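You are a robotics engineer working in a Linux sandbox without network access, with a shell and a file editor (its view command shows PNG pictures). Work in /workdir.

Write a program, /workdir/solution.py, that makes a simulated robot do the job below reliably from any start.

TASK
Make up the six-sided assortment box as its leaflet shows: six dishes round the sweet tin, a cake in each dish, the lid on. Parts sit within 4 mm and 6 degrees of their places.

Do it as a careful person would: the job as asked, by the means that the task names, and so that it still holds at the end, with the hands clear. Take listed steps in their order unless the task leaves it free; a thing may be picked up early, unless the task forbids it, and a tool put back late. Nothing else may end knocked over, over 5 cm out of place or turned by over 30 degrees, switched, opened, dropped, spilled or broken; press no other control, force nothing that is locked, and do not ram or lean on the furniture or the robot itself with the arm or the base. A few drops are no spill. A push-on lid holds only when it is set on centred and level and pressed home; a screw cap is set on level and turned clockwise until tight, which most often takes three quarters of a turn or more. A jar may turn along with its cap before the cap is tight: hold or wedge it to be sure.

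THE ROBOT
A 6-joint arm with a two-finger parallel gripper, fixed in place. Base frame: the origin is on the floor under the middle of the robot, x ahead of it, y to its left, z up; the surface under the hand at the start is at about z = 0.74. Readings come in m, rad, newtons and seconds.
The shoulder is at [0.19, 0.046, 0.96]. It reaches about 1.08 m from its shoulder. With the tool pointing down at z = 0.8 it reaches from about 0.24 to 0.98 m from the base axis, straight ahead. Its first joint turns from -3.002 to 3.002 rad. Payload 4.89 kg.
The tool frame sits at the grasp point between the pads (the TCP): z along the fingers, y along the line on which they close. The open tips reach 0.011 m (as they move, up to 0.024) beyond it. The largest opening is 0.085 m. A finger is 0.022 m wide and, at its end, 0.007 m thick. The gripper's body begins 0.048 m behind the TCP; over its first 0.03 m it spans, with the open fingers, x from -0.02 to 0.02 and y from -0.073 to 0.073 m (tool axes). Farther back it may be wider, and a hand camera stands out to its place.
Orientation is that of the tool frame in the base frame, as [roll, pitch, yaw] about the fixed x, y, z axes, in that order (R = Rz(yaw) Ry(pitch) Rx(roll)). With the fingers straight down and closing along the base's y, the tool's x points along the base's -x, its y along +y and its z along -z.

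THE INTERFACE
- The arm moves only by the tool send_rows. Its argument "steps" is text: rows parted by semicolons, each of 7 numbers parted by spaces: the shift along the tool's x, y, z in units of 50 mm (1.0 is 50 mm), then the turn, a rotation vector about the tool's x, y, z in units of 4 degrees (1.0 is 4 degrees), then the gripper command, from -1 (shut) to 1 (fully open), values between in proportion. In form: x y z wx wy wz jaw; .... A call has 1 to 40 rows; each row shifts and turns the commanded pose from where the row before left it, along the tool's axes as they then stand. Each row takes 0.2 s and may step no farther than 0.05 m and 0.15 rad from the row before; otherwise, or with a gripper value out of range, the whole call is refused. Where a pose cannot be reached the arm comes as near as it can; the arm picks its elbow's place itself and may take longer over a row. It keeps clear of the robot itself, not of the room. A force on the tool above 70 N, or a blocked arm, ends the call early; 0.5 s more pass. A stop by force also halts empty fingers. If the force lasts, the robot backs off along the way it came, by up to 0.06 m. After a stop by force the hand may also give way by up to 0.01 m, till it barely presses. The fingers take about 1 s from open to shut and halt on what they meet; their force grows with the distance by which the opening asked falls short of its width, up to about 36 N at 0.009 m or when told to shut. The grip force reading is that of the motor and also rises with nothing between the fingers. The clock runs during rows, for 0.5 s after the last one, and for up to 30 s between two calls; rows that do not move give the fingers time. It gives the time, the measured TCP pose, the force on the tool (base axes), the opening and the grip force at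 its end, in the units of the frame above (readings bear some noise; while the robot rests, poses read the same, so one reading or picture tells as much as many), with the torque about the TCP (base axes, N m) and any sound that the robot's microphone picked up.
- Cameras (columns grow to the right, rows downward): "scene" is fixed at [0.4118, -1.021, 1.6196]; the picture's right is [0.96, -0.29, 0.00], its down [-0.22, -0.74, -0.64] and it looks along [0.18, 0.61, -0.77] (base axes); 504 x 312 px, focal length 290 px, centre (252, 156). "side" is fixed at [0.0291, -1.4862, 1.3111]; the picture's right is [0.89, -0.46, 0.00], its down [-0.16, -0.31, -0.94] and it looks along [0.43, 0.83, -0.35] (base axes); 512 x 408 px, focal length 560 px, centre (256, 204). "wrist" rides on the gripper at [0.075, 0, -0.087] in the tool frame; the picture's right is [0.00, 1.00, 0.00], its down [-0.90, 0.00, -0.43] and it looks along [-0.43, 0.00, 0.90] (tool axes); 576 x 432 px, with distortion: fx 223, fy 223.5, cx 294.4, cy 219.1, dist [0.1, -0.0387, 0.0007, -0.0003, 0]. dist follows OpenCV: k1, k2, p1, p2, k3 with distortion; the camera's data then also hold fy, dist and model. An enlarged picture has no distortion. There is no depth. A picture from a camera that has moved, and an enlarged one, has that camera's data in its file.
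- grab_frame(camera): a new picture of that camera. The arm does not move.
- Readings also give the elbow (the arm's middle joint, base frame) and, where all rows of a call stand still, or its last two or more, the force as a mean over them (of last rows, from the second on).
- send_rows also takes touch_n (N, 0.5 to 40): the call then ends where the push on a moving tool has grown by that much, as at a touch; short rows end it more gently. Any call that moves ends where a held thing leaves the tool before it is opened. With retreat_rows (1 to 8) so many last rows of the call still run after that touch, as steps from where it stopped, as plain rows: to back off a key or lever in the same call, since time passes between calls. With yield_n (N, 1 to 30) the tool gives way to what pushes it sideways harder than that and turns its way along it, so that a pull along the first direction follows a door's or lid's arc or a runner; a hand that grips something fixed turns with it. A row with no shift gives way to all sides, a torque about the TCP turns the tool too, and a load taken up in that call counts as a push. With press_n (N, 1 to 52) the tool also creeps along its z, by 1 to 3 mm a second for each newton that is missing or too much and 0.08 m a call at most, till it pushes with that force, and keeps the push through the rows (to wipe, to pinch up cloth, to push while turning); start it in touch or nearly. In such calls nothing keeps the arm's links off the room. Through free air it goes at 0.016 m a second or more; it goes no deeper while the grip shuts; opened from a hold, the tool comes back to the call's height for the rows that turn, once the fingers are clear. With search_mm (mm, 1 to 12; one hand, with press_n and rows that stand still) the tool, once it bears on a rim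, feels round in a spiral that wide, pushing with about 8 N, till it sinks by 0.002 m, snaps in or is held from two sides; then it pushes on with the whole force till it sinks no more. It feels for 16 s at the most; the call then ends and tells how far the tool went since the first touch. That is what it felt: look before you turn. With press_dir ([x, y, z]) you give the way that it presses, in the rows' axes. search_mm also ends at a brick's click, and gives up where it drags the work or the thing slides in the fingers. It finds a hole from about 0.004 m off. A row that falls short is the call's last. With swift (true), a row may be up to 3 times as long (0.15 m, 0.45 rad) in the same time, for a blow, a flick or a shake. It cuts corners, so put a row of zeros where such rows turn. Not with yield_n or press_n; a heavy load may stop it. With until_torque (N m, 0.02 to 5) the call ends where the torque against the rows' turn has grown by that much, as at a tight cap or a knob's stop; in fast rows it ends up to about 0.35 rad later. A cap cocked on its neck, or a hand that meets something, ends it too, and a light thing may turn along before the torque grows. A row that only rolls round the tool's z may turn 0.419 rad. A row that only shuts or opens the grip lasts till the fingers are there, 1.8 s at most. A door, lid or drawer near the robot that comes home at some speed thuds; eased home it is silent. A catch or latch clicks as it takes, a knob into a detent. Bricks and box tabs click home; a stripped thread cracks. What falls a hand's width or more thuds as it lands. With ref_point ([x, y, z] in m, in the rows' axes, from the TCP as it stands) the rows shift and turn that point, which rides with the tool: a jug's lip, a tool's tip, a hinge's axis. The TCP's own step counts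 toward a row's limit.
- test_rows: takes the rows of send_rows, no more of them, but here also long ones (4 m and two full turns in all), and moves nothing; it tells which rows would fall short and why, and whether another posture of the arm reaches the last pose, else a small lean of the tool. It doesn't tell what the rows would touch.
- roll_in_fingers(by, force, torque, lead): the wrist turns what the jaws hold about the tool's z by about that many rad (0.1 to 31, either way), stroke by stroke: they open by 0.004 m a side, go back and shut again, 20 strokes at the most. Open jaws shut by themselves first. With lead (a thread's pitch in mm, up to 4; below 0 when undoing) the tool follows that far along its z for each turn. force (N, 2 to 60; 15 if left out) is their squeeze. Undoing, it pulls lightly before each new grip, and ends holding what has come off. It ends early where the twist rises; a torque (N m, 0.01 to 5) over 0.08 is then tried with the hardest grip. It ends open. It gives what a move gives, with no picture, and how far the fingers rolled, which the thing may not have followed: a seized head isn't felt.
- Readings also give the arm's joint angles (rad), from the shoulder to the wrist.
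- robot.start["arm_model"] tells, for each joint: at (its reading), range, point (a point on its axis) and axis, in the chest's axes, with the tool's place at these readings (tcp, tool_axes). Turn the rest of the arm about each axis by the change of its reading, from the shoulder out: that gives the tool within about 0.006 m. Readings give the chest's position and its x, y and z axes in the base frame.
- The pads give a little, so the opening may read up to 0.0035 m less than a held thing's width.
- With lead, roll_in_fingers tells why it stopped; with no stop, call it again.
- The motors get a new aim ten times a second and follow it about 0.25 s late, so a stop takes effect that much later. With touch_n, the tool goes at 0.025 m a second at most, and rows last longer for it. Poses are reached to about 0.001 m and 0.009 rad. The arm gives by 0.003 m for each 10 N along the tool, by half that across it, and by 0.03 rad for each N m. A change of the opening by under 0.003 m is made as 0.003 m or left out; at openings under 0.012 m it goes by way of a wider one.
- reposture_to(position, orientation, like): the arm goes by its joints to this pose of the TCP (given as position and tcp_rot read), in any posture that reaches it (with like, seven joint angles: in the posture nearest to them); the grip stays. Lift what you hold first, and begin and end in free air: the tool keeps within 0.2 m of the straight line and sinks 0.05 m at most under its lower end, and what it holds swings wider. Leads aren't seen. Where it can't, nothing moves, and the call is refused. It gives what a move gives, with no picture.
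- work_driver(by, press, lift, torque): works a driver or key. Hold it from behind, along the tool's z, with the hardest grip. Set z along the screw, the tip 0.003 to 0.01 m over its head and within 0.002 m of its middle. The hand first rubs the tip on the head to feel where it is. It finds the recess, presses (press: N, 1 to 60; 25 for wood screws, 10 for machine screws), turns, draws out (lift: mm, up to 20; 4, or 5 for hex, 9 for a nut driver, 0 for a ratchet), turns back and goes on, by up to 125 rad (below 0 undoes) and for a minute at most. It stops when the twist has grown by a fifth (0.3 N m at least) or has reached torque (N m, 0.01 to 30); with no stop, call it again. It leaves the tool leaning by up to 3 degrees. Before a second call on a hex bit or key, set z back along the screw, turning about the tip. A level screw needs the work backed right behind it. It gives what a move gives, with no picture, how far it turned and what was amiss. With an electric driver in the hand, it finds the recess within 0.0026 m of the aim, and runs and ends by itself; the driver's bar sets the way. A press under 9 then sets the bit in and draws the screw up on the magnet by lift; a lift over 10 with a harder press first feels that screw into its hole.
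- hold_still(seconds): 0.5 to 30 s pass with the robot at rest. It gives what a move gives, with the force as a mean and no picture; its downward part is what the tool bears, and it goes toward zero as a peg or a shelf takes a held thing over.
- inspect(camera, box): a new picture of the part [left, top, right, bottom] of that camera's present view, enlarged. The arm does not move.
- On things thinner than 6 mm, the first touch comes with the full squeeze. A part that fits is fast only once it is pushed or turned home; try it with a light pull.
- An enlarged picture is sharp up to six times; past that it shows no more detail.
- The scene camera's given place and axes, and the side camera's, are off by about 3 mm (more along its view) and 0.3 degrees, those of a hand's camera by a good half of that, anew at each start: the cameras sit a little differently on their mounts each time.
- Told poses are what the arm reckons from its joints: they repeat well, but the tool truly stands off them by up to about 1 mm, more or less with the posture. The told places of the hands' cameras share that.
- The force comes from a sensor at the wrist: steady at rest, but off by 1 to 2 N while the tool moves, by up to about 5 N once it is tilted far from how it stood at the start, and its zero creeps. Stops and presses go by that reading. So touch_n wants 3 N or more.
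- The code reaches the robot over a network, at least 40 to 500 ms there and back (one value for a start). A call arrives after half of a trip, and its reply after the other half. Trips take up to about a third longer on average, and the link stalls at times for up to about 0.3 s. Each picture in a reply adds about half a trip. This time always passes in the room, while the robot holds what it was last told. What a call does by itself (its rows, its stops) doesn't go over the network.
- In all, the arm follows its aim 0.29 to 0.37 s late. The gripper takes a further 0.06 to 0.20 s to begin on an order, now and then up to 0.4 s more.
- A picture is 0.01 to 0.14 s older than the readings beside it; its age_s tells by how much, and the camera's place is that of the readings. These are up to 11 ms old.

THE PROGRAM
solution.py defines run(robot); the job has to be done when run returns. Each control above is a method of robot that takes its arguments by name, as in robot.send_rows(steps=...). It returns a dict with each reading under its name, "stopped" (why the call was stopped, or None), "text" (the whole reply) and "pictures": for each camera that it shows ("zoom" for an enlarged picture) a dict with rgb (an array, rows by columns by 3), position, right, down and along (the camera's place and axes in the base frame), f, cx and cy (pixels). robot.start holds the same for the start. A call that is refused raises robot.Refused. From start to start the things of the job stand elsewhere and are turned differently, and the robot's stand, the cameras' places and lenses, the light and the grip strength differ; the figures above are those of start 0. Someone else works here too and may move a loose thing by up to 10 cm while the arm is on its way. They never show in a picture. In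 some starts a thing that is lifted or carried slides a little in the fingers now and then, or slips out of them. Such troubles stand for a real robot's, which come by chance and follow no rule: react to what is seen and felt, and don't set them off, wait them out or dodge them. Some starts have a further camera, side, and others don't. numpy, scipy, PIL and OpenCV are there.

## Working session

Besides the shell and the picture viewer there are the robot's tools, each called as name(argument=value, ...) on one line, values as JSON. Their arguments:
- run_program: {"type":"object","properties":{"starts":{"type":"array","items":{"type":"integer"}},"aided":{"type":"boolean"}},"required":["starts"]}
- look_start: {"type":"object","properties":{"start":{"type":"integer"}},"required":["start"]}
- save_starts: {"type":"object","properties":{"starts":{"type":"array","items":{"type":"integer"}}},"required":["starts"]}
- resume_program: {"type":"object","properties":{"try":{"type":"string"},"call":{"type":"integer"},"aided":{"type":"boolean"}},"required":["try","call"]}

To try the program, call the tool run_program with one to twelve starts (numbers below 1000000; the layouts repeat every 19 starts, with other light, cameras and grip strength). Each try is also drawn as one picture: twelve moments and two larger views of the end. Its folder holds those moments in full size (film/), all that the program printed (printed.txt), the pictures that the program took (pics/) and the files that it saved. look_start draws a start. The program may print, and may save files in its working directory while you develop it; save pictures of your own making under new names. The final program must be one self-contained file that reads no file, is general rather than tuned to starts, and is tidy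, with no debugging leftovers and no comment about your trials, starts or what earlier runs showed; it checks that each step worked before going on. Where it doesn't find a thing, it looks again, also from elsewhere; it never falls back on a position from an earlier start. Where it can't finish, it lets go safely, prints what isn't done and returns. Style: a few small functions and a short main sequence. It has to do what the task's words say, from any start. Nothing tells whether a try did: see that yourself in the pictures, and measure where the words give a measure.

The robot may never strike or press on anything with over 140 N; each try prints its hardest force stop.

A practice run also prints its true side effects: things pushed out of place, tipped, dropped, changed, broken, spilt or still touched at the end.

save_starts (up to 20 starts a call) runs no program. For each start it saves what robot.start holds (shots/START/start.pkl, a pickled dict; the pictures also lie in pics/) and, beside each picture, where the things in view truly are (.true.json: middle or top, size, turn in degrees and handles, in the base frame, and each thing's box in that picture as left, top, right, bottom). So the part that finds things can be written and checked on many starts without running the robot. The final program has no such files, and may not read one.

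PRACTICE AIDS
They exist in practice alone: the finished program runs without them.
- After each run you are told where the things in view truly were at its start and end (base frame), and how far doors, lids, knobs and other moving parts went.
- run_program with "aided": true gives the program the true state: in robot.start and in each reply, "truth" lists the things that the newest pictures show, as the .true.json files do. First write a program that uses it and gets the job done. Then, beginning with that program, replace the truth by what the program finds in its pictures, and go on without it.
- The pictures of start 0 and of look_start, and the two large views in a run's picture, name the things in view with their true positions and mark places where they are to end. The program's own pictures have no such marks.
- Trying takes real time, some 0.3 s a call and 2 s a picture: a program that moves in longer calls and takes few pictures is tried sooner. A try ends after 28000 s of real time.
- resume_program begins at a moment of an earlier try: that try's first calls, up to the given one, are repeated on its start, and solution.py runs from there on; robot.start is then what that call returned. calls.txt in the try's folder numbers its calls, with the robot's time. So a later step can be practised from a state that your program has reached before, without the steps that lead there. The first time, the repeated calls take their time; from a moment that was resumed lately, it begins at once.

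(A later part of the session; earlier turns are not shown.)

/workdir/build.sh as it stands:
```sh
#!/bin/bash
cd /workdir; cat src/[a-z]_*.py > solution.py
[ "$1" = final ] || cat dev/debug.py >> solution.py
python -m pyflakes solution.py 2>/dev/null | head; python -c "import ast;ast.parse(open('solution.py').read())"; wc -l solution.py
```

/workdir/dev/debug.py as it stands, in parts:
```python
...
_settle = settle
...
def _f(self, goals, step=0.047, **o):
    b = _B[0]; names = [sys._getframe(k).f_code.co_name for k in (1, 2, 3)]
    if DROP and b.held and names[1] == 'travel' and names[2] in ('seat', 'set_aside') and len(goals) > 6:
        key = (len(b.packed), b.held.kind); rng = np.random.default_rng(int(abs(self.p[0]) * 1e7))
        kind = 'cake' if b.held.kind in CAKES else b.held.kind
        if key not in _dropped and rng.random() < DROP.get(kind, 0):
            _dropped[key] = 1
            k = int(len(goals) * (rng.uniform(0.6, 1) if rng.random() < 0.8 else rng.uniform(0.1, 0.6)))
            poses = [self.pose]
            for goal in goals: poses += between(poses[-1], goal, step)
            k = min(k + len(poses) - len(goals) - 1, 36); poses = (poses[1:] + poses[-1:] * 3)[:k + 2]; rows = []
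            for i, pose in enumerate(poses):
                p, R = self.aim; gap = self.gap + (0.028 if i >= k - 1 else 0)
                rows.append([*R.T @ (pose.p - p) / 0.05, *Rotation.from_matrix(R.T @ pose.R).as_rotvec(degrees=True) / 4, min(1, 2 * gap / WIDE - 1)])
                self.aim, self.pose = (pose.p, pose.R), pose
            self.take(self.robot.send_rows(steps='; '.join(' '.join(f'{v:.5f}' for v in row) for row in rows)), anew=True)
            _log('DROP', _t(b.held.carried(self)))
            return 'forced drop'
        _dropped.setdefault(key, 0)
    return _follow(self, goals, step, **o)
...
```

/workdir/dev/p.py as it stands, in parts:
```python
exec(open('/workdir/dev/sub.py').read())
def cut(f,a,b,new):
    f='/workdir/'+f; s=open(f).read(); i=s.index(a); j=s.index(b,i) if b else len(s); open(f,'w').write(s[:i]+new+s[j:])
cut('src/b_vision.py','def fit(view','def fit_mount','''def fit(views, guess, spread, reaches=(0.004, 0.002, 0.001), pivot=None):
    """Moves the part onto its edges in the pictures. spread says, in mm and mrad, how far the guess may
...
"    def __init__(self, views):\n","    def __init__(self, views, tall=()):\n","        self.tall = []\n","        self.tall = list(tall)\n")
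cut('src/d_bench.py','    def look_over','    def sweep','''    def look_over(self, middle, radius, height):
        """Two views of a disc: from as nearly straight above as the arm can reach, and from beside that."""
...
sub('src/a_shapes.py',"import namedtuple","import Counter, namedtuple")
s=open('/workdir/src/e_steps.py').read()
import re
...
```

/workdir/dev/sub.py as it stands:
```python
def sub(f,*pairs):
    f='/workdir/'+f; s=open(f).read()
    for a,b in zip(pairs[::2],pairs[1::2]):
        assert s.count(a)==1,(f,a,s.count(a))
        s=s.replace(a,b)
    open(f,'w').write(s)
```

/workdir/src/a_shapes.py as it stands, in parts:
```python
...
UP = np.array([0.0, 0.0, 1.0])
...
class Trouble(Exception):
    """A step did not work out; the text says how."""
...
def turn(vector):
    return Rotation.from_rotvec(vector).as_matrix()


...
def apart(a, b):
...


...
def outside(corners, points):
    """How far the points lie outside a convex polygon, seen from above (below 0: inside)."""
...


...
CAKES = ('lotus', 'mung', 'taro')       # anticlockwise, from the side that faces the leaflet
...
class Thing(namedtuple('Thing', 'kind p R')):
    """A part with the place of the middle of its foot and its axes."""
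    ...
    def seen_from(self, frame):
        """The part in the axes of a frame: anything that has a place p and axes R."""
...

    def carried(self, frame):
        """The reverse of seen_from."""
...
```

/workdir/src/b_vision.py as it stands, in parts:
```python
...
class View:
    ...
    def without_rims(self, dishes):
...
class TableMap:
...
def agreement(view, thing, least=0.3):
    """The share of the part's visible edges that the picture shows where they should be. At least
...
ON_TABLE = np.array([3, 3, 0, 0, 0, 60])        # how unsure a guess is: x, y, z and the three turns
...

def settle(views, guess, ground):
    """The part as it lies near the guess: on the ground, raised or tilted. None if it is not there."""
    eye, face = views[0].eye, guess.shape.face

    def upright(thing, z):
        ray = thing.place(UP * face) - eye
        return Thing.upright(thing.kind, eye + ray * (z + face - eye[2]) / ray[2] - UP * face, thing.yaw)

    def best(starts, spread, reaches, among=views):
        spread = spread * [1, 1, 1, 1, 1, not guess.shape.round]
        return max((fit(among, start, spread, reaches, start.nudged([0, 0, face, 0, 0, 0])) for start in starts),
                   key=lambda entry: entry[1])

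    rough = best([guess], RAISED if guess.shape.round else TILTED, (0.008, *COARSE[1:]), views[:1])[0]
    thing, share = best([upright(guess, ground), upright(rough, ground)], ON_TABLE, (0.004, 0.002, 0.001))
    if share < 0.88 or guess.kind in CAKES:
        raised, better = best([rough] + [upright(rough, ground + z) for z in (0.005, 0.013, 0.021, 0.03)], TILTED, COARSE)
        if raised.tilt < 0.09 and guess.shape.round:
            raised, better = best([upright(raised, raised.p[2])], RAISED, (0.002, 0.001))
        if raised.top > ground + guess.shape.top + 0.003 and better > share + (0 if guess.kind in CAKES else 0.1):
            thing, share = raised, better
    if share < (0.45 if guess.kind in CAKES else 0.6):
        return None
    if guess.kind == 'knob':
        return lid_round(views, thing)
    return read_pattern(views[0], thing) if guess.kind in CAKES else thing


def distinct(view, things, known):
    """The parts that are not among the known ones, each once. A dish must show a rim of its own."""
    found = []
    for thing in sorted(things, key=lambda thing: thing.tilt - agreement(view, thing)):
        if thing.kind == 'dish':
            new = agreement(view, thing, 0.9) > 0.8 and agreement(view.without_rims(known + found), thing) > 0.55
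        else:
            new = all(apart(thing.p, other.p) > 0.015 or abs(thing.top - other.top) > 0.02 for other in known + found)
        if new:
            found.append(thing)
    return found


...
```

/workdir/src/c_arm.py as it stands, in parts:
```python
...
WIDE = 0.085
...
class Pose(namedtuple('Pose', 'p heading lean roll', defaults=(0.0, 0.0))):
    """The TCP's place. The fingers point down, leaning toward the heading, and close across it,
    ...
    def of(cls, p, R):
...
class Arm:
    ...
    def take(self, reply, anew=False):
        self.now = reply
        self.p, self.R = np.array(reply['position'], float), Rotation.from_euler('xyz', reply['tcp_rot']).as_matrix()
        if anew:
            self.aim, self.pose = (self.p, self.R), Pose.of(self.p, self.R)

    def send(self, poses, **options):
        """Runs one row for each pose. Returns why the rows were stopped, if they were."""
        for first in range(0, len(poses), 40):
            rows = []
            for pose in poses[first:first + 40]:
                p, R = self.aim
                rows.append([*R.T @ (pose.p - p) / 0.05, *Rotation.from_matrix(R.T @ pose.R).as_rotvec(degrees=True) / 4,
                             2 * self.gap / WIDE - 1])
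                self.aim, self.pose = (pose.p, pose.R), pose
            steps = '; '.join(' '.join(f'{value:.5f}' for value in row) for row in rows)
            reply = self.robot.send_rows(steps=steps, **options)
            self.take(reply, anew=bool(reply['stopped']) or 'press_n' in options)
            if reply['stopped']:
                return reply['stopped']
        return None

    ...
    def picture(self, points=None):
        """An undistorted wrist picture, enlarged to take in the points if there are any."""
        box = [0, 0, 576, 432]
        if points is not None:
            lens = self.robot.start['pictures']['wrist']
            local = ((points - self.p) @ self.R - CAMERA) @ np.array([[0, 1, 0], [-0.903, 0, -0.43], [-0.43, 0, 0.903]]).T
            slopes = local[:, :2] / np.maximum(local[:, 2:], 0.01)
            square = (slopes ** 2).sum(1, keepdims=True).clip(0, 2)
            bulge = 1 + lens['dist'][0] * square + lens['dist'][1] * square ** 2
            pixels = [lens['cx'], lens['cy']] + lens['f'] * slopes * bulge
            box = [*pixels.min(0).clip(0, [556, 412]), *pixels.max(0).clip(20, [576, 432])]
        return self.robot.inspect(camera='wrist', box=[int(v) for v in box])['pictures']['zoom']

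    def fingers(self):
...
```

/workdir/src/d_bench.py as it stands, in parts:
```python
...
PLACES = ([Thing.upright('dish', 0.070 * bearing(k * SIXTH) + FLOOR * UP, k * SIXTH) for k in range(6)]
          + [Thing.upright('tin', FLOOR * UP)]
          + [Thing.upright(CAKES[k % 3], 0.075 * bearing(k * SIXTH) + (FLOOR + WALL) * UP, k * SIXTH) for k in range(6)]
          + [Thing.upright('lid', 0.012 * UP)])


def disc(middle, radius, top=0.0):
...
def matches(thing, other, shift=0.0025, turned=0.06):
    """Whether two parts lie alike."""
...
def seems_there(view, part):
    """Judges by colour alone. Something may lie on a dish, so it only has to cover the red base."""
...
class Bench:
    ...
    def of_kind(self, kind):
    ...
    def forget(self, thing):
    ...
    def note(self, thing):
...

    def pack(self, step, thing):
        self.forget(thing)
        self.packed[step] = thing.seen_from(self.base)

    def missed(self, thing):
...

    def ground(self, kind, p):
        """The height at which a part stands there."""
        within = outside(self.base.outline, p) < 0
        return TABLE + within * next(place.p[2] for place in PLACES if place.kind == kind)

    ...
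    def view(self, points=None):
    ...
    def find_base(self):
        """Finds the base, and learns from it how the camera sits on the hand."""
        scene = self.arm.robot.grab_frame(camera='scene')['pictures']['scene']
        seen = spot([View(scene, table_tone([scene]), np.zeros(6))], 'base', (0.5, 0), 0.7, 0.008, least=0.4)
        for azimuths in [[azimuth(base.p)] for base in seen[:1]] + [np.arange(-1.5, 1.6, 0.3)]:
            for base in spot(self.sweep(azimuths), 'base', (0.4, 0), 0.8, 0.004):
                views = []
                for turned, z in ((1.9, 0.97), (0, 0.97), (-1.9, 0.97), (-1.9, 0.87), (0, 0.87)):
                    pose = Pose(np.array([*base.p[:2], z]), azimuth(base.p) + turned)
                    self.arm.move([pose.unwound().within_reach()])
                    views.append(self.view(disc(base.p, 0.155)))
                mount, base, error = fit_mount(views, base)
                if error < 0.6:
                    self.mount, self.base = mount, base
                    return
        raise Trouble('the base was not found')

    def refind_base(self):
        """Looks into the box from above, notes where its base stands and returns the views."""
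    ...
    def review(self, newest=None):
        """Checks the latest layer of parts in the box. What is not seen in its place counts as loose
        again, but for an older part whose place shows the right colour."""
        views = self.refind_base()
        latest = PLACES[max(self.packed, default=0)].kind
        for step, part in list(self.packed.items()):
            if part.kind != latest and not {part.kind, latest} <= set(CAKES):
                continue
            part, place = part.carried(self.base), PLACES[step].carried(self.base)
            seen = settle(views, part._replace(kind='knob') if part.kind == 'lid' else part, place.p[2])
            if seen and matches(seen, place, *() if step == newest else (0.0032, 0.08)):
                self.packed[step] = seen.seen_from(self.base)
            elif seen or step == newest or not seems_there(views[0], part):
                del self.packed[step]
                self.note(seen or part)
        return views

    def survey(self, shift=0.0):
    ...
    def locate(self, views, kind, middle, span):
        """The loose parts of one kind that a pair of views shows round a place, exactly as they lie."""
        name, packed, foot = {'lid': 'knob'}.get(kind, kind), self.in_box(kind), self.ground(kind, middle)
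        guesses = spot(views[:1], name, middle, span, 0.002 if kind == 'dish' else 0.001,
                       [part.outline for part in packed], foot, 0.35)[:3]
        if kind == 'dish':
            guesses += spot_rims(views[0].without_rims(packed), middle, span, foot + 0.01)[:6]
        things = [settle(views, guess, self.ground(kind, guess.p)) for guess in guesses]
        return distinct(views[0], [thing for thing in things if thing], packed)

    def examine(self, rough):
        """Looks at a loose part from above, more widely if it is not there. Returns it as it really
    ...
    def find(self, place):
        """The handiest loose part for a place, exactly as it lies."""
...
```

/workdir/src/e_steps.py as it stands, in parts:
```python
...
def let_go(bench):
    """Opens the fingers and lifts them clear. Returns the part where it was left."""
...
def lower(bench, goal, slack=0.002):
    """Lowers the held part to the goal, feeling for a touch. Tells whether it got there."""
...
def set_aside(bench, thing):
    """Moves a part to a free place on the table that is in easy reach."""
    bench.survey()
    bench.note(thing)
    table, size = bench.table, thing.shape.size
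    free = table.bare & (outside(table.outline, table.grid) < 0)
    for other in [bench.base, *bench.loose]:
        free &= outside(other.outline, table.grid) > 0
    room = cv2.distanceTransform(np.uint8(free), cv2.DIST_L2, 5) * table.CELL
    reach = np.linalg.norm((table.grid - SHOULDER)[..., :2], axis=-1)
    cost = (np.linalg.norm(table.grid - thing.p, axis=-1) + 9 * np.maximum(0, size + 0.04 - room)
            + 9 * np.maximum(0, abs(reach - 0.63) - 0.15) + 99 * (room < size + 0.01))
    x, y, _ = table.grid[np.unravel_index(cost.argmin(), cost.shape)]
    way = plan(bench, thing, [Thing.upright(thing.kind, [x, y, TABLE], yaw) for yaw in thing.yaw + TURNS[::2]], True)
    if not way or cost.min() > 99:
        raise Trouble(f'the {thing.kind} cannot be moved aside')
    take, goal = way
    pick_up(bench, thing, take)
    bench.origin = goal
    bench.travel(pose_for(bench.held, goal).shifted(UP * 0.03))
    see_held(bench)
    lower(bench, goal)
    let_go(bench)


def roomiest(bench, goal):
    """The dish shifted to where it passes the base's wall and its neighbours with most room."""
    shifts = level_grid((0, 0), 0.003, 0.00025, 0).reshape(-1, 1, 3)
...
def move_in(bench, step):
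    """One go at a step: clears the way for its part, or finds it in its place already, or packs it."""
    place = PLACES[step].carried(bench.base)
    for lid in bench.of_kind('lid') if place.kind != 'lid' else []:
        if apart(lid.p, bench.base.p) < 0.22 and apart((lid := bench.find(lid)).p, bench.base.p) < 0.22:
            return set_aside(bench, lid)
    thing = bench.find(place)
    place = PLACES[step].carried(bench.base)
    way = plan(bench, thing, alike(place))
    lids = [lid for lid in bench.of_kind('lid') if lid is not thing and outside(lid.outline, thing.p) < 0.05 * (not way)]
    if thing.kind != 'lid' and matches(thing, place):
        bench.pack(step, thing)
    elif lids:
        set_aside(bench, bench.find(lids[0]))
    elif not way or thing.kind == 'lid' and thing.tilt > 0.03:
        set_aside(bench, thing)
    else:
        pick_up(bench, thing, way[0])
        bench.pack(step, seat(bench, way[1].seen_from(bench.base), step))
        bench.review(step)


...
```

```bash
cd /workdir && cat dev/l.sh dev/lv.py dev/sub.py; ls runs | tail -30; grep -n "settle.*review" runs/025_start20/log.txt | head -40 | cut -c1-200
```

```text
#!/bin/bash
# l.sh run 'from' 'to' [all]   (first range only, at most N lines)
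f=$(ls -d /workdir/runs/$1 | tail -1)/log.txt
awk -v a="$2" -v b="$3" '!on && $0~a {on=1; print; next} on {print} on && $0~b {exit}' $f | if [ -z "$4" ]; then grep -vE "^ *[0-9.]+ +(text|send [0-9]+ .*\] +$)|cpu 0.[01]$|> (lower|roomiest|let_go|check|plan)|locate.*None|review (dish|lotus|mung|taro).*t0.0\) [01]" ; else grep -v " text "; fi | sed 's/  */ /g; s/the commanded pose is now the measured one//; s/{.touch_n.: 4.0}/T/' | cut -c1-${W:-170} | head -${N:-45}
import sys,glob,pickle,time
exec(''.join(open(f).read() for f in sorted(glob.glob('/workdir/src/[a-z]_*.py'))))
np.set_printoptions(precision=1,suppress=True,linewidth=200)
def load(d,n):
    e=pickle.load(open(glob.glob('/workdir/runs/'+d)[-1]+'/v%03d.pkl'%n,'rb')); v=View(e['pic'],e['tone'],e['mount'])
    for f in e['fingers']: v.hide(f)
    e['held']=e['held'] and Thing(*e['held']); e['base']=e['base'] and Thing(*e['base'])
    return v,e
def T(th): return 'None' if th is None else '%s(%.1f %.1f z%.1f y%.1f t%.1f)' % (th.kind, *(th.p - [0, 0, TABLE]) * 1e3, math.degrees(th.yaw), math.degrees(th.tilt))
def D(th,g):
    d=th.seen_from(g); return str(d.p*1e3)+str(np.degrees(Rotation.from_matrix(d.R).as_rotvec()))
def draw(v,*ths):
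    im=np.uint8(v.rgb*(0.7+0.3*v.clear[...,None])).copy()
    for th in ths:
        cv2.polylines(im,[np.int32(v.pixels(th.place(th.shape.outline+UP*th.shape.face))*16)],True,(0,0,255),1,cv2.LINE_AA,4)
        for p in trace(v,th,.001).pixel: cv2.circle(im,tuple(np.int32(p)),1,(0,255,255),-1)
    return im
def show(ims,nc=3,W=520):
    H=W*3//4; out=[]
    for im in ims:
        k=min(W/im.shape[1],H/im.shape[0]); im=cv2.resize(im,None,fx=k,fy=k)[:H,:W]; o=np.zeros((H,W,3),np.uint8); o[:im.shape[0],:im.shape[1]]=im; out.append(o)
    while len(out)%nc: out.append(out[0]*0)
    cv2.imwrite('/workdir/dev/z.png',np.vstack([np.hstack(out[k:k+nc]) for k in range(0,len(out),nc)])[...,::-1])
def sub(f,*pairs):
    f='/workdir/'+f; s=open(f).read()
    for a,b in zip(pairs[::2],pairs[1::2]):
        assert s.count(a)==1,(f,a,s.count(a))
        s=s.replace(a,b)
    open(f,'w').write(s)
018_start26
019_start20
019_start23
019_start24
019_start25
019_start26
020_start25
021_start26
022_start25
023_start25
023_start29
023_start30
023_start31
023_start32
023_start33
023_start34
023_start35
023_start36
023_start37
024_start20
024_start28
024_start30
024_start33
024_start35
024_start37
025_start20
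025_start28
025_start33
025_start35
025_start37
117: 133.6   settle#28 review dish(836.1 83.8 z5.3 y-4.0 t0.1) -> dish(835.6 84.2 z5.0 y-3.7 t0.0) 0.96 1.00 1.00
165: 171.2   settle#35 review dish(835.7 84.2 z5.0 y-3.8 t0.0) -> dish(835.9 84.0 z5.0 y-3.9 t0.0) 0.89 0.97 0.97
166: 171.2   settle#35 review dish(806.8 146.0 z6.1 y56.2 t0.6) -> dish(804.7 146.7 z5.0 y56.3 t0.0) 0.84 0.86 0.87 0.86 0.86 0.86 0.62 0.86
202: 203.7   settle#41 review dish(835.8 84.1 z5.0 y-3.9 t0.0) -> dish(835.7 83.9 z5.0 y-3.9 t0.0) 0.83 0.87 0.69 0.69 0.68 0.66 0.67 0.66
203: 203.7   settle#41 review dish(804.7 146.7 z5.0 y56.3 t0.0) -> dish(804.7 146.8 z5.0 y56.3 t0.0) 0.78 0.91 0.91
233: 224.2   settle#47 review dish(835.6 83.8 z5.0 y-3.8 t0.0) -> dish(835.7 83.9 z5.0 y-3.9 t0.0) 0.83 0.89 0.68
234: 224.2   settle#47 review dish(804.6 146.7 z5.0 y56.3 t0.0) -> dish(804.6 146.8 z5.0 y56.2 t0.0) 0.73 0.87 0.87 0.89 0.88 0.74 0.61 0.61
296: 287.3   settle#60 review dish(835.6 84.1 z5.0 y-4.0 t0.0) -> dish(835.5 84.0 z5.0 y-4.1 t0.0) 0.83 0.86 0.67 0.60 0.61 0.64 0.61 0.63
297: 287.3   settle#60 review dish(804.6 147.2 z5.0 y56.2 t0.0) -> dish(805.0 147.0 z5.0 y56.2 t0.0) 0.78 0.81 0.81 0.81 0.81 0.66 0.39 0.65
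298: 287.3   settle#60 review dish(735.7 152.2 z5.1 y116.0 t0.1) -> dish(734.7 151.8 z5.0 y116.2 t0.0) 0.89 0.90 0.63
334: 322.1   settle#66 review dish(835.5 84.0 z5.0 y-4.1 t0.0) -> dish(835.2 84.1 z5.0 y-3.9 t0.0) 0.87 0.87 0.87 0.93 0.93 0.93 0.54 0.54
335: 322.1   settle#66 review dish(804.8 147.0 z5.0 y56.3 t0.0) -> dish(804.6 146.6 z5.0 y56.1 t0.0) 0.83 0.86 0.86 0.84 0.84 0.84 0.53 0.40
336: 322.1   settle#66 review dish(734.5 151.6 z5.0 y116.3 t0.0) -> dish(739.7 153.7 z5.0 y116.2 t0.0) 0.90 0.72 0.78 0.56 0.78 0.78 0.62 0.59
360: 335.8   settle#70 review dish(835.3 84.0 z5.0 y-4.0 t0.0) -> dish(835.4 84.0 z5.0 y-3.8 t0.0) 0.92 0.85 0.86 0.88 0.87 0.53 0.57 0.51
361: 335.8   settle#70 review dish(804.7 146.6 z5.0 y56.1 t0.0) -> dish(804.7 146.6 z5.0 y56.1 t0.0) 0.84 0.86 0.86 0.86 0.86 0.86 0.56 0.42
483: 448.7   settle#89 review dish(835.4 84.2 z5.0 y-3.8 t0.0) -> dish(835.7 84.2 z5.0 y-3.9 t0.0) 0.91 0.96 0.96
484: 448.7   settle#89 review dish(804.7 146.8 z5.0 y56.2 t0.0) -> dish(805.1 147.1 z5.0 y56.1 t0.0) 0.82 0.79 0.79 0.82 0.82 0.82 0.53 0.42
569: 512.7   settle#99 review dish(835.4 84.3 z5.0 y-3.9 t0.0) -> dish(835.4 84.4 z5.0 y-4.0 t0.0) 0.90 0.94 0.94
570: 512.7   settle#99 review dish(804.8 147.2 z5.0 y56.1 t0.0) -> dish(804.9 147.3 z5.0 y56.1 t0.0) 0.83 0.77 0.77 0.79 0.79 0.51 0.48 0.45
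655: 576.5   settle#109 review dish(835.3 84.3 z5.0 y-4.0 t0.0) -> dish(835.4 84.4 z5.0 y-4.0 t0.0) 0.91 0.96 0.96
656: 576.5   settle#109 review dish(804.7 147.3 z5.0 y56.0 t0.0) -> dish(804.8 147.4 z5.0 y56.1 t0.0) 0.80 0.78 0.78 0.81 0.81 0.80 0.57 0.44
741: 640.4   settle#119 review dish(835.6 84.4 z5.0 y-3.9 t0.0) -> dish(835.6 84.2 z5.0 y-4.0 t0.0) 0.88 0.94 0.93
742: 640.4   settle#119 review dish(805.0 147.3 z5.0 y56.2 t0.0) -> dish(805.0 147.1 z5.0 y56.1 t0.0) 0.79 0.73 0.74 0.74 0.74 0.73 0.43 0.43
827: 704.5   settle#129 review dish(835.7 84.1 z5.0 y-4.0 t0.0) -> dish(835.7 84.3 z5.0 y-4.0 t0.0) 0.93 0.93 0.92
828: 704.5   settle#129 review dish(805.1 147.0 z5.0 y56.1 t0.0) -> dish(805.1 147.2 z5.0 y56.0 t0.0) 0.84 0.78 0.78 0.80 0.80 0.80 0.48 0.47
913: 769.0   settle#139 review dish(835.7 84.6 z5.0 y-4.0 t0.0) -> dish(835.5 84.4 z5.0 y-4.0 t0.0) 0.88 0.92 0.73
914: 769.0   settle#139 review dish(805.2 147.5 z5.0 y56.0 t0.0) -> dish(804.9 147.2 z5.0 y56.1 t0.0) 0.73 0.70 0.70 0.71 0.71 0.71 0.38 0.43
999: 833.3   settle#149 review dish(835.3 84.1 z5.0 y-4.0 t0.0) -> dish(835.7 84.4 z5.0 y-4.0 t0.0) 0.89 0.96 0.93
1000: 833.3   settle#149 review dish(804.8 147.0 z5.0 y56.1 t0.0) -> dish(805.0 147.3 z5.0 y56.1 t0.0) 0.74 0.68 0.68 0.69 0.69 0.69 0.55 0.43
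1085: 897.6   settle#159 review dish(835.6 84.2 z5.0 y-4.0 t0.0) -> dish(835.4 84.1 z5.0 y-3.9 t0.0) 0.92 0.96 0.97
1086: 897.6   settle#159 review dish(804.9 147.1 z5.0 y56.1 t0.0) -> dish(804.7 147.1 z5.0 y56.1 t0.0) 0.74 0.69 0.69 0.69 0.69 0.67 0.40 0.41
1171: 961.7   settle#169 review dish(835.4 84.3 z5.0 y-3.9 t0.0) -> dish(835.5 84.4 z5.0 y-4.0 t0.0) 1.00 0.95 0.95
1172: 961.7   settle#169 review dish(804.7 147.2 z5.0 y56.1 t0.0) -> dish(804.9 147.3 z5.0 y56.1 t0.0) 0.67 0.65 0.65 0.65 0.65 0.65 0.36 0.30
1257:1026.7   settle#179 review dish(835.7 84.4 z5.0 y-4.1 t0.0) -> dish(835.5 84.2 z5.0 y-4.0 t0.0) 0.97 0.92 0.92
1258:1026.7   settle#179 review dish(805.1 147.3 z5.0 y56.0 t0.0) -> dish(804.9 147.2 z5.0 y56.0 t0.0) 0.71 0.66 0.66 0.66 0.67 0.67 0.43 0.43
1343:1090.6   settle#189 review dish(835.4 84.0 z5.0 y-4.0 t0.0) -> dish(835.6 84.2 z5.0 y-4.0 t0.0) 0.90 0.93 0.93
1344:1090.6   settle#189 review dish(804.8 146.9 z5.0 y56.0 t0.0) -> dish(805.1 147.0 z5.0 y56.0 t0.0) 0.70 0.66 0.65 0.65 0.65 0.54 0.30 0.30
```

```bash
cd /workdir && cat dev/t4.py; ls dev
```

```text
exec(open('/workdir/dev/lv.py').read())
import re
from multiprocessing import Pool
def job(a):
    run,n,gs=a
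    v,e=load(run,n); v2,_=load(run,n+1); tr=e['truth']; tr=tr['things'] if isinstance(tr,dict) else tr
    packed=[Thing(*x).carried(e['base']) for x in e['packed'].values() if x[0]=='dish']
    out=[]; found=[]; things=[]
    for g in gs:
        gr=TABLE+.005*(outside(e['base'].outline,np.array([g[0]/1e3,g[1]/1e3,0]))<0)
        th=settle([v,v2],Thing.upright('dish',[g[0]/1e3,g[1]/1e3,TABLE+g[2]/1e3],math.radians(g[3])),gr)
        if th and not any(matches(th,o) for o in things+packed): things.append(th)
    for th in sorted(things,key=lambda t:t.tilt-agreement(v,t)):
        c=th.place(UP*.0095)
        real=any('dish' in t['name'] and math.dist(t['centre'],c)<.004 and abs(wrap(math.radians(t['yaw']+90)-th.yaw))<.1 for t in tr)
        own=agreement(v.without_rims(packed+found),th)
        out.append((real,agreement(v,th,.9),agreement(v2,th,.9),own,share_of(v,th,{'red':1,'table':1}),math.degrees(th.tilt),run[-2:],n))
        if real: found.append(th)
    return out
jobs=[]
for d in sorted(glob.glob('/workdir/runs/025_start*')):
    G={}
    for m in re.finditer(r'settle#(\d+) locate dish\(([-\d.]+) ([-\d.]+) z([-\d.]+) y([-\d.]+)[^\n]*-> dish',open(d+'/log.txt').read()):
        G.setdefault(int(m[1]),[]).append([float(x) for x in m.groups()[1:]])
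    jobs+=[(d.split('/')[-1],n,g) for n,g in G.items() if n<175]
with Pool(8) as p: r=sum(p.map(job,jobs),[])
R=[x for x in r if x[0]]; F=[x for x in r if not x[0]]; print(len(R),len(F))
for x in sorted(R,key=lambda x:x[1])[:12]: print('R %.2f %.2f own%.2f red%.2f t%.0f %s#%d'%x[1:])
for x in sorted([x for x in F if x[3]>.45],key=lambda x:-x[1])[:14]: print('F %.2f %.2f own%.2f red%.2f t%.0f %s#%d'%x[1:])
bak1
col.py
collect.py
collect_lib.py
debug.py
dims.py
dims2.py
dims3.py
elib.py
exp.py
grips.py
he4_0.5.npy
he4_0.npy
l.sh
loc.py
lv.py
m.py
m0.png
m1.png
m2.png
m3.png
m4.png
map.py
mont.py
mounts.pkl
p.py
show.py
sub.py
t1.py
t2.py
t3.py
t4.py
tc.py
tc2.py
tf.py
tg.py
tr.py
tv.py
tw.py
z.png
z1.png
z2.png
```

```bash
cd /workdir && nproc && sed -i 's/\[:12\]: print(.R/[:22]: print('"'"'R/' dev/t4.py && time OMP_NUM_THREADS=1 python dev/t4.py
```

```text
2
97 47
R 0.35 0.43 own1.00 red0.00 t0 20#15
R 0.48 0.79 own1.00 red0.00 t0 28#15
R 0.52 0.54 own1.00 red0.00 t0 35#47
R 0.54 0.57 own1.00 red0.00 t0 33#63
R 0.57 0.63 own1.00 red0.00 t0 28#79
R 0.57 1.00 own1.00 red0.00 t0 33#74
R 0.61 0.60 own0.85 red0.00 t0 33#150
R 0.63 0.65 own0.97 red0.00 t0 33#115
R 0.65 0.84 own1.00 red0.00 t0 33#29
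R 0.66 0.64 own0.88 red0.00 t0 33#152
R 0.67 0.64 own0.88 red0.00 t0 33#166
R 0.69 0.67 own0.90 red0.00 t0 33#148
R 0.70 0.78 own1.00 red0.00 t0 33#80
R 0.70 0.77 own1.00 red0.00 t2 33#97
R 0.74 0.94 own0.74 red0.00 t24 20#43
R 0.80 0.91 own0.78 red0.00 t2 33#99
R 0.81 0.85 own1.00 red0.00 t0 28#71
R 0.81 0.78 own1.00 red0.00 t2 33#101
R 0.83 1.00 own1.00 red0.00 t0 28#35
R 0.83 0.90 own0.83 red0.00 t25 20#55
R 0.84 0.99 own0.84 red0.00 t28 37#43
R 0.88 0.97 own0.88 red0.00 t12 20#68
F 0.84 0.73 own0.78 red0.00 t0 20#70
F 0.71 0.66 own0.88 red0.06 t2 28#50
F 0.69 0.56 own0.69 red0.00 t17 37#43
F 0.62 0.74 own0.89 red0.00 t0 37#15
F 0.57 0.57 own0.88 red0.00 t0 28#29
F 0.41 0.41 own1.00 red0.00 t0 35#34
F 0.31 0.35 own0.93 red0.03 t0 28#64
F 0.26 0.28 own0.78 red0.14 t0 35#71
real	0m22.817s
user	0m42.883s
sys	0m1.327s
```

```bash
cd /workdir && cat > /tmp/e1.py <<'EOF'
exec(open('/workdir/dev/sub.py').read())
sub('src/b_vision.py',
'''def settle(views, guess, ground):
    """The part as it lies near the guess: on the ground, raised or tilted. None if it is not there."""
''','''def settle(views, guess, ground, trust=0.0):
    """The part as it lies near the guess: on the ground, raised or tilted. None if it is not there.
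    Another place must agree better than the guess's by trust."""
''',
'''    thing, share = best([upright(guess, ground), upright(rough, ground)], ON_TABLE, (0.004, 0.002, 0.001))
''','''    kept, other = (best([upright(start, ground)], ON_TABLE, (0.004, 0.002, 0.001)) for start in (guess, rough))
    thing, share = other if other[1] > kept[1] + trust else kept
''',
'''            new = agreement(view, thing, 0.9) > 0.8 and agreement(view.without_rims(known + found), thing) > 0.55
''','''            new = agreement(view.without_rims(known + found), thing) > 0.55
''')
sub('src/d_bench.py',
'''        """Checks the latest layer of parts in the box. What is not seen in its place counts as loose
        again, but for an older part whose place shows the right colour."""
        views = self.refind_base()
        latest = PLACES[max(self.packed, default=0)].kind
        for step, part in list(self.packed.items()):
            if part.kind != latest and not {part.kind, latest} <= set(CAKES):
                continue
            part, place = part.carried(self.base), PLACES[step].carried(self.base)
            seen = settle(views, part._replace(kind='knob') if part.kind == 'lid' else part, place.p[2])
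            if seen and matches(seen, place, *() if step == newest else (0.0032, 0.08)):
                self.packed[step] = seen.seen_from(self.base)
            elif seen or step == newest or not seems_there(views[0], part):
                del self.packed[step]
                self.note(seen or part)
        return views
''','''        """Checks the places of the top layer in the box. What is not seen in its place counts as loose
        again, but for an older part whose place shows the right colour."""
        views = self.refind_base()
        for step in [LID] if LID in self.packed else range(TIN, LID) if TIN in self.packed else range(TIN + 1):
            place, part = PLACES[step].carried(self.base), self.packed.get(step, PLACES[step]).carried(self.base)
            older, shows = step in self.packed and step != newest, seems_there(views[0], part)
            if step not in self.packed and not shows:
                continue
            seen = settle(views, part._replace(kind='knob') if step == LID else part, place.p[2], 0.1)
            if seen and matches(seen, place, *(0.0032, 0.08) if older else ()):
                self.pack(step, seen)
            elif step in self.packed and (seen or not (older and shows)):
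                del self.packed[step]
                self.note(seen or part)
        return views
''',
'''          + [Thing.upright('lid', 0.012 * UP)])
''','''          + [Thing.upright('lid', 0.012 * UP)])
TIN, LID = 6, 13
''',
'''    def pack(self, step, thing):
        self.forget(thing)
''','''    def pack(self, step, thing):
        if step not in self.packed:
            self.forget(thing)
''',
'''        things = [settle(views, guess, self.ground(kind, guess.p)) for guess in guesses]
        return distinct(views[0], [thing for thing in things if thing], packed)
''','''        things = filter(None, (settle(views, guess, self.ground(kind, guess.p)) for guess in guesses))
        if kind == 'dish':
            things = [dish for dish in things if agreement(views[0], dish, 0.9) > 0.8 - 0.1 * min(2, self.missed(dish))]
        return distinct(views[0], things, packed)
''')
sub('src/e_steps.py',
'''    for lid in bench.of_kind('lid') if place.kind != 'lid' else []:
        if apart(lid.p, bench.base.p) < 0.22 and apart((lid := bench.find(lid)).p, bench.base.p) < 0.22:
            return set_aside(bench, lid)
''','''    for other in sorted(bench.loose, key=lambda thing: -thing.top):
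        if other.kind != place.kind and bench.on_box(other) and (other := bench.examine(other)) and bench.on_box(other):
            return set_aside(bench, other)
''',
'''    lower(bench, goal)
    let_go(bench)


def roomiest''','''    lower(bench, goal)
    let_go(bench)
    bench.review()


def roomiest''')
sub('src/d_bench.py',
'''    def ground(self, kind, p):
''','''    def on_box(self, thing):
        return outside(self.base.outline, thing.p) < 0.8 * thing.shape.size

    def ground(self, kind, p):
''')
sub('src/c_arm.py',
'''    def send(self, poses, **options):
        """Runs one row for each pose. Returns why the rows were stopped, if they were."""
        for first in range(0, len(poses), 40):
            rows = []
            for pose in poses[first:first + 40]:
                p, R = self.aim
                rows.append([*R.T @ (pose.p - p) / 0.05, *Rotation.from_matrix(R.T @ pose.R).as_rotvec(degrees=True) / 4,
                             2 * self.gap / WIDE - 1])
                self.aim, self.pose = (pose.p, pose.R), pose
            steps = '; '.join(' '.join(f'{value:.5f}' for value in row) for row in rows)
            reply = self.robot.send_rows(steps=steps, **options)
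            self.take(reply, anew=bool(reply['stopped']) or 'press_n' in options)
''','''    def call(self, control, **arguments):
        try:
            return getattr(self.robot, control)(**arguments)
        except self.robot.Refused as refusal:
            raise Trouble(f'{control} was refused: {refusal}') from refusal

    def row(self, start, goal):
        shift, turned = start.R.T @ (goal.p - start.p), Rotation.from_matrix(start.R.T @ goal.R).as_rotvec(degrees=True)
        return ' '.join(f'{value:.5f}' for value in (*shift / 0.05, *turned / 4, 2 * self.gap / WIDE - 1))

    def send(self, poses, **options):
        """Runs one row for each pose. Returns why the rows were stopped, if they were."""
        for first in range(0, len(poses), 40):
            batch = poses[first:first + 40]
            reply = self.call('send_rows', steps='; '.join(map(self.row, [self.pose, *batch], batch)), **options)
            self.pose = batch[-1]
            self.take(reply, anew=bool(reply['stopped']) or 'press_n' in options)
''',
'''            self.aim, self.pose = (self.p, self.R), Pose.of(self.p, self.R)
''','''            self.pose = Pose.of(self.p, self.R)
''',
'''        return self.robot.inspect(camera='wrist', box=[int(v) for v in box])['pictures']['zoom']
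''','''        return self.call('inspect', camera='wrist', box=[int(v) for v in box])['pictures']['zoom']
''')
sub('src/d_bench.py', "self.arm.robot.grab_frame(camera='scene')", "self.arm.call('grab_frame', camera='scene')")
sub('dev/debug.py',
'''def settle(views, guess, ground):
    _Q[0] = []; view = views[0]
    th = _settle(views, guess, ground);''','''def settle(views, guess, ground, *a):
    _Q[0] = []; view = views[0]
    th = _settle(views, guess, ground, *a);''',
'''                p, R = self.aim; gap''','''                p, R = self.pose.p, self.pose.R; gap''',
'''                self.aim, self.pose = (pose.p, pose.R), pose''','''                self.pose = pose''')
EOF
python /tmp/e1.py && ./build.sh && python - <<'EOF'
exec(open('/workdir/dev/lv.py').read())
rng=np.random.default_rng(0); w=0
for _ in range(2000):
    R=Pose(np.zeros(3),rng.uniform(-3,3),rng.uniform(-.9,.9),rng.uniform(-.6,.6)).R@turn(rng.normal(size=3)*.01)
    w=max(w,abs(Pose.of(np.array([.6,0,.8]),R).R-R).max())
print(w)
EOF
grep -n "aim" src/*.py
```

```text
1342 solution.py
4.440892098500626e-16
```

```bash
cd /workdir; W=150 N=14 dev/l.sh 025_start28 'DROP tin' 'XXX' | head -30; grep -n "settle.*tin" runs/025_start28/log.txt | tail -12 | cut -c1-150; ls runs/025_start28 | grep -v -E "pkl|jpg"; tail -3 runs/025_start28/calls.txt | cut -c1-100
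```

```text
 446.7 DROP tin(848.5 -285.1 z64.2 y0.5 t0.2)
 446.7 ! seat the move was stopped: forced drop
 446.7 ! move_in the move was stopped: forced drop
 446.7 > free_hand
 450.6 > review
 454.8 fit#94 refind_base base(869.4 -199.6 z0.0 y0.3 t0.0) q0.94 d [0.4 0.6 0. ] [0. 0. 0.]
 454.8 < review . cpu 0.6
 454.8 > move_in 6
 454.8 > examine tin(848.4 -285.3 z5.0 y0.5 t0.0)
 465.7 < examine None cpu 0.7
 465.7 > survey 0.0
 465.7 > review
 470.2 fit#100 refind_base base(869.4 -199.8 z0.0 y0.3 t0.0) q0.96 d [ 0. -0.2 0. ] [ 0. 0. -0.]
 470.2 < review . cpu 0.6
1798:1856.5   settle#528 locate tin(774.2 -311.3 z0.0 y0.0 t0.0) -> None 0.42 0.31 0.38 0.42 0.35 0.46 0.31 0.27
1819:1878.5   settle#530 locate tin(782.4 -307.3 z5.0 y0.0 t0.0) -> None 0.29 0.21 0.31 0.46 0.48 0.48 0.42 0.35
1829:1894.3   settle#540 locate tin(656.0 -133.8 z0.0 y0.0 t0.0) -> None 0.17 0.17 0.15 0.17 0.17 0.15 0.10 0.06 0.15
1850:1917.2   settle#542 locate tin(781.7 -308.2 z5.0 y0.0 t0.0) -> None 0.46 0.31 0.42 0.44 0.44 0.40 0.35 0.31 0.42
1860:1932.5   settle#552 locate tin(873.9 -303.4 z0.0 y0.0 t0.0) -> None 0.55 0.12 0.27 0.27 0.27 0.27 0.27 0.23 0.27
1896:1961.7   settle#556 locate tin(782.3 -307.1 z5.0 y0.0 t0.0) -> None 0.21 0.25 0.29 0.48 0.46 0.38 0.40 0.23
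1906:1976.3   settle#566 locate tin(564.8 -212.4 z0.0 y0.0 t0.0) -> None 0.17 0.08 0.12 0.17 0.12 0.08 0.15 0.15
1927:1998.7   settle#568 locate tin(782.4 -307.0 z5.0 y0.0 t0.0) -> None 0.25 0.27 0.35 0.42 0.46 0.46 0.40 0.38
1935:2009.8   settle#576 locate tin(773.0 -311.6 z0.0 y0.0 t0.0) -> None 0.50 0.40 0.40 0.50 0.54 0.48 0.44 0.46
1938:2014.9   settle#578 locate tin(774.0 -311.6 z0.0 y0.0 t0.0) -> None 0.38 0.31 0.31 0.38 0.40 0.42 0.46 0.25
1959:2037.5   settle#580 locate tin(782.3 -307.2 z5.0 y0.0 t0.0) -> None 0.25 0.27 0.33 0.50 0.44 0.44 0.40 0.42
1969:2053.5   settle#590 locate tin(873.4 -303.5 z0.0 y0.0 t0.0) -> None 0.55 0.29 0.23 0.27 0.23 0.23 0.23 0.27 0.23
calls.txt
film
film.png
log.txt
pics
printed.txt
solution.py
1320 2053.7 s inspect
1321 2055.4 s send_rows
1322 2055.6 s grab_frame
```

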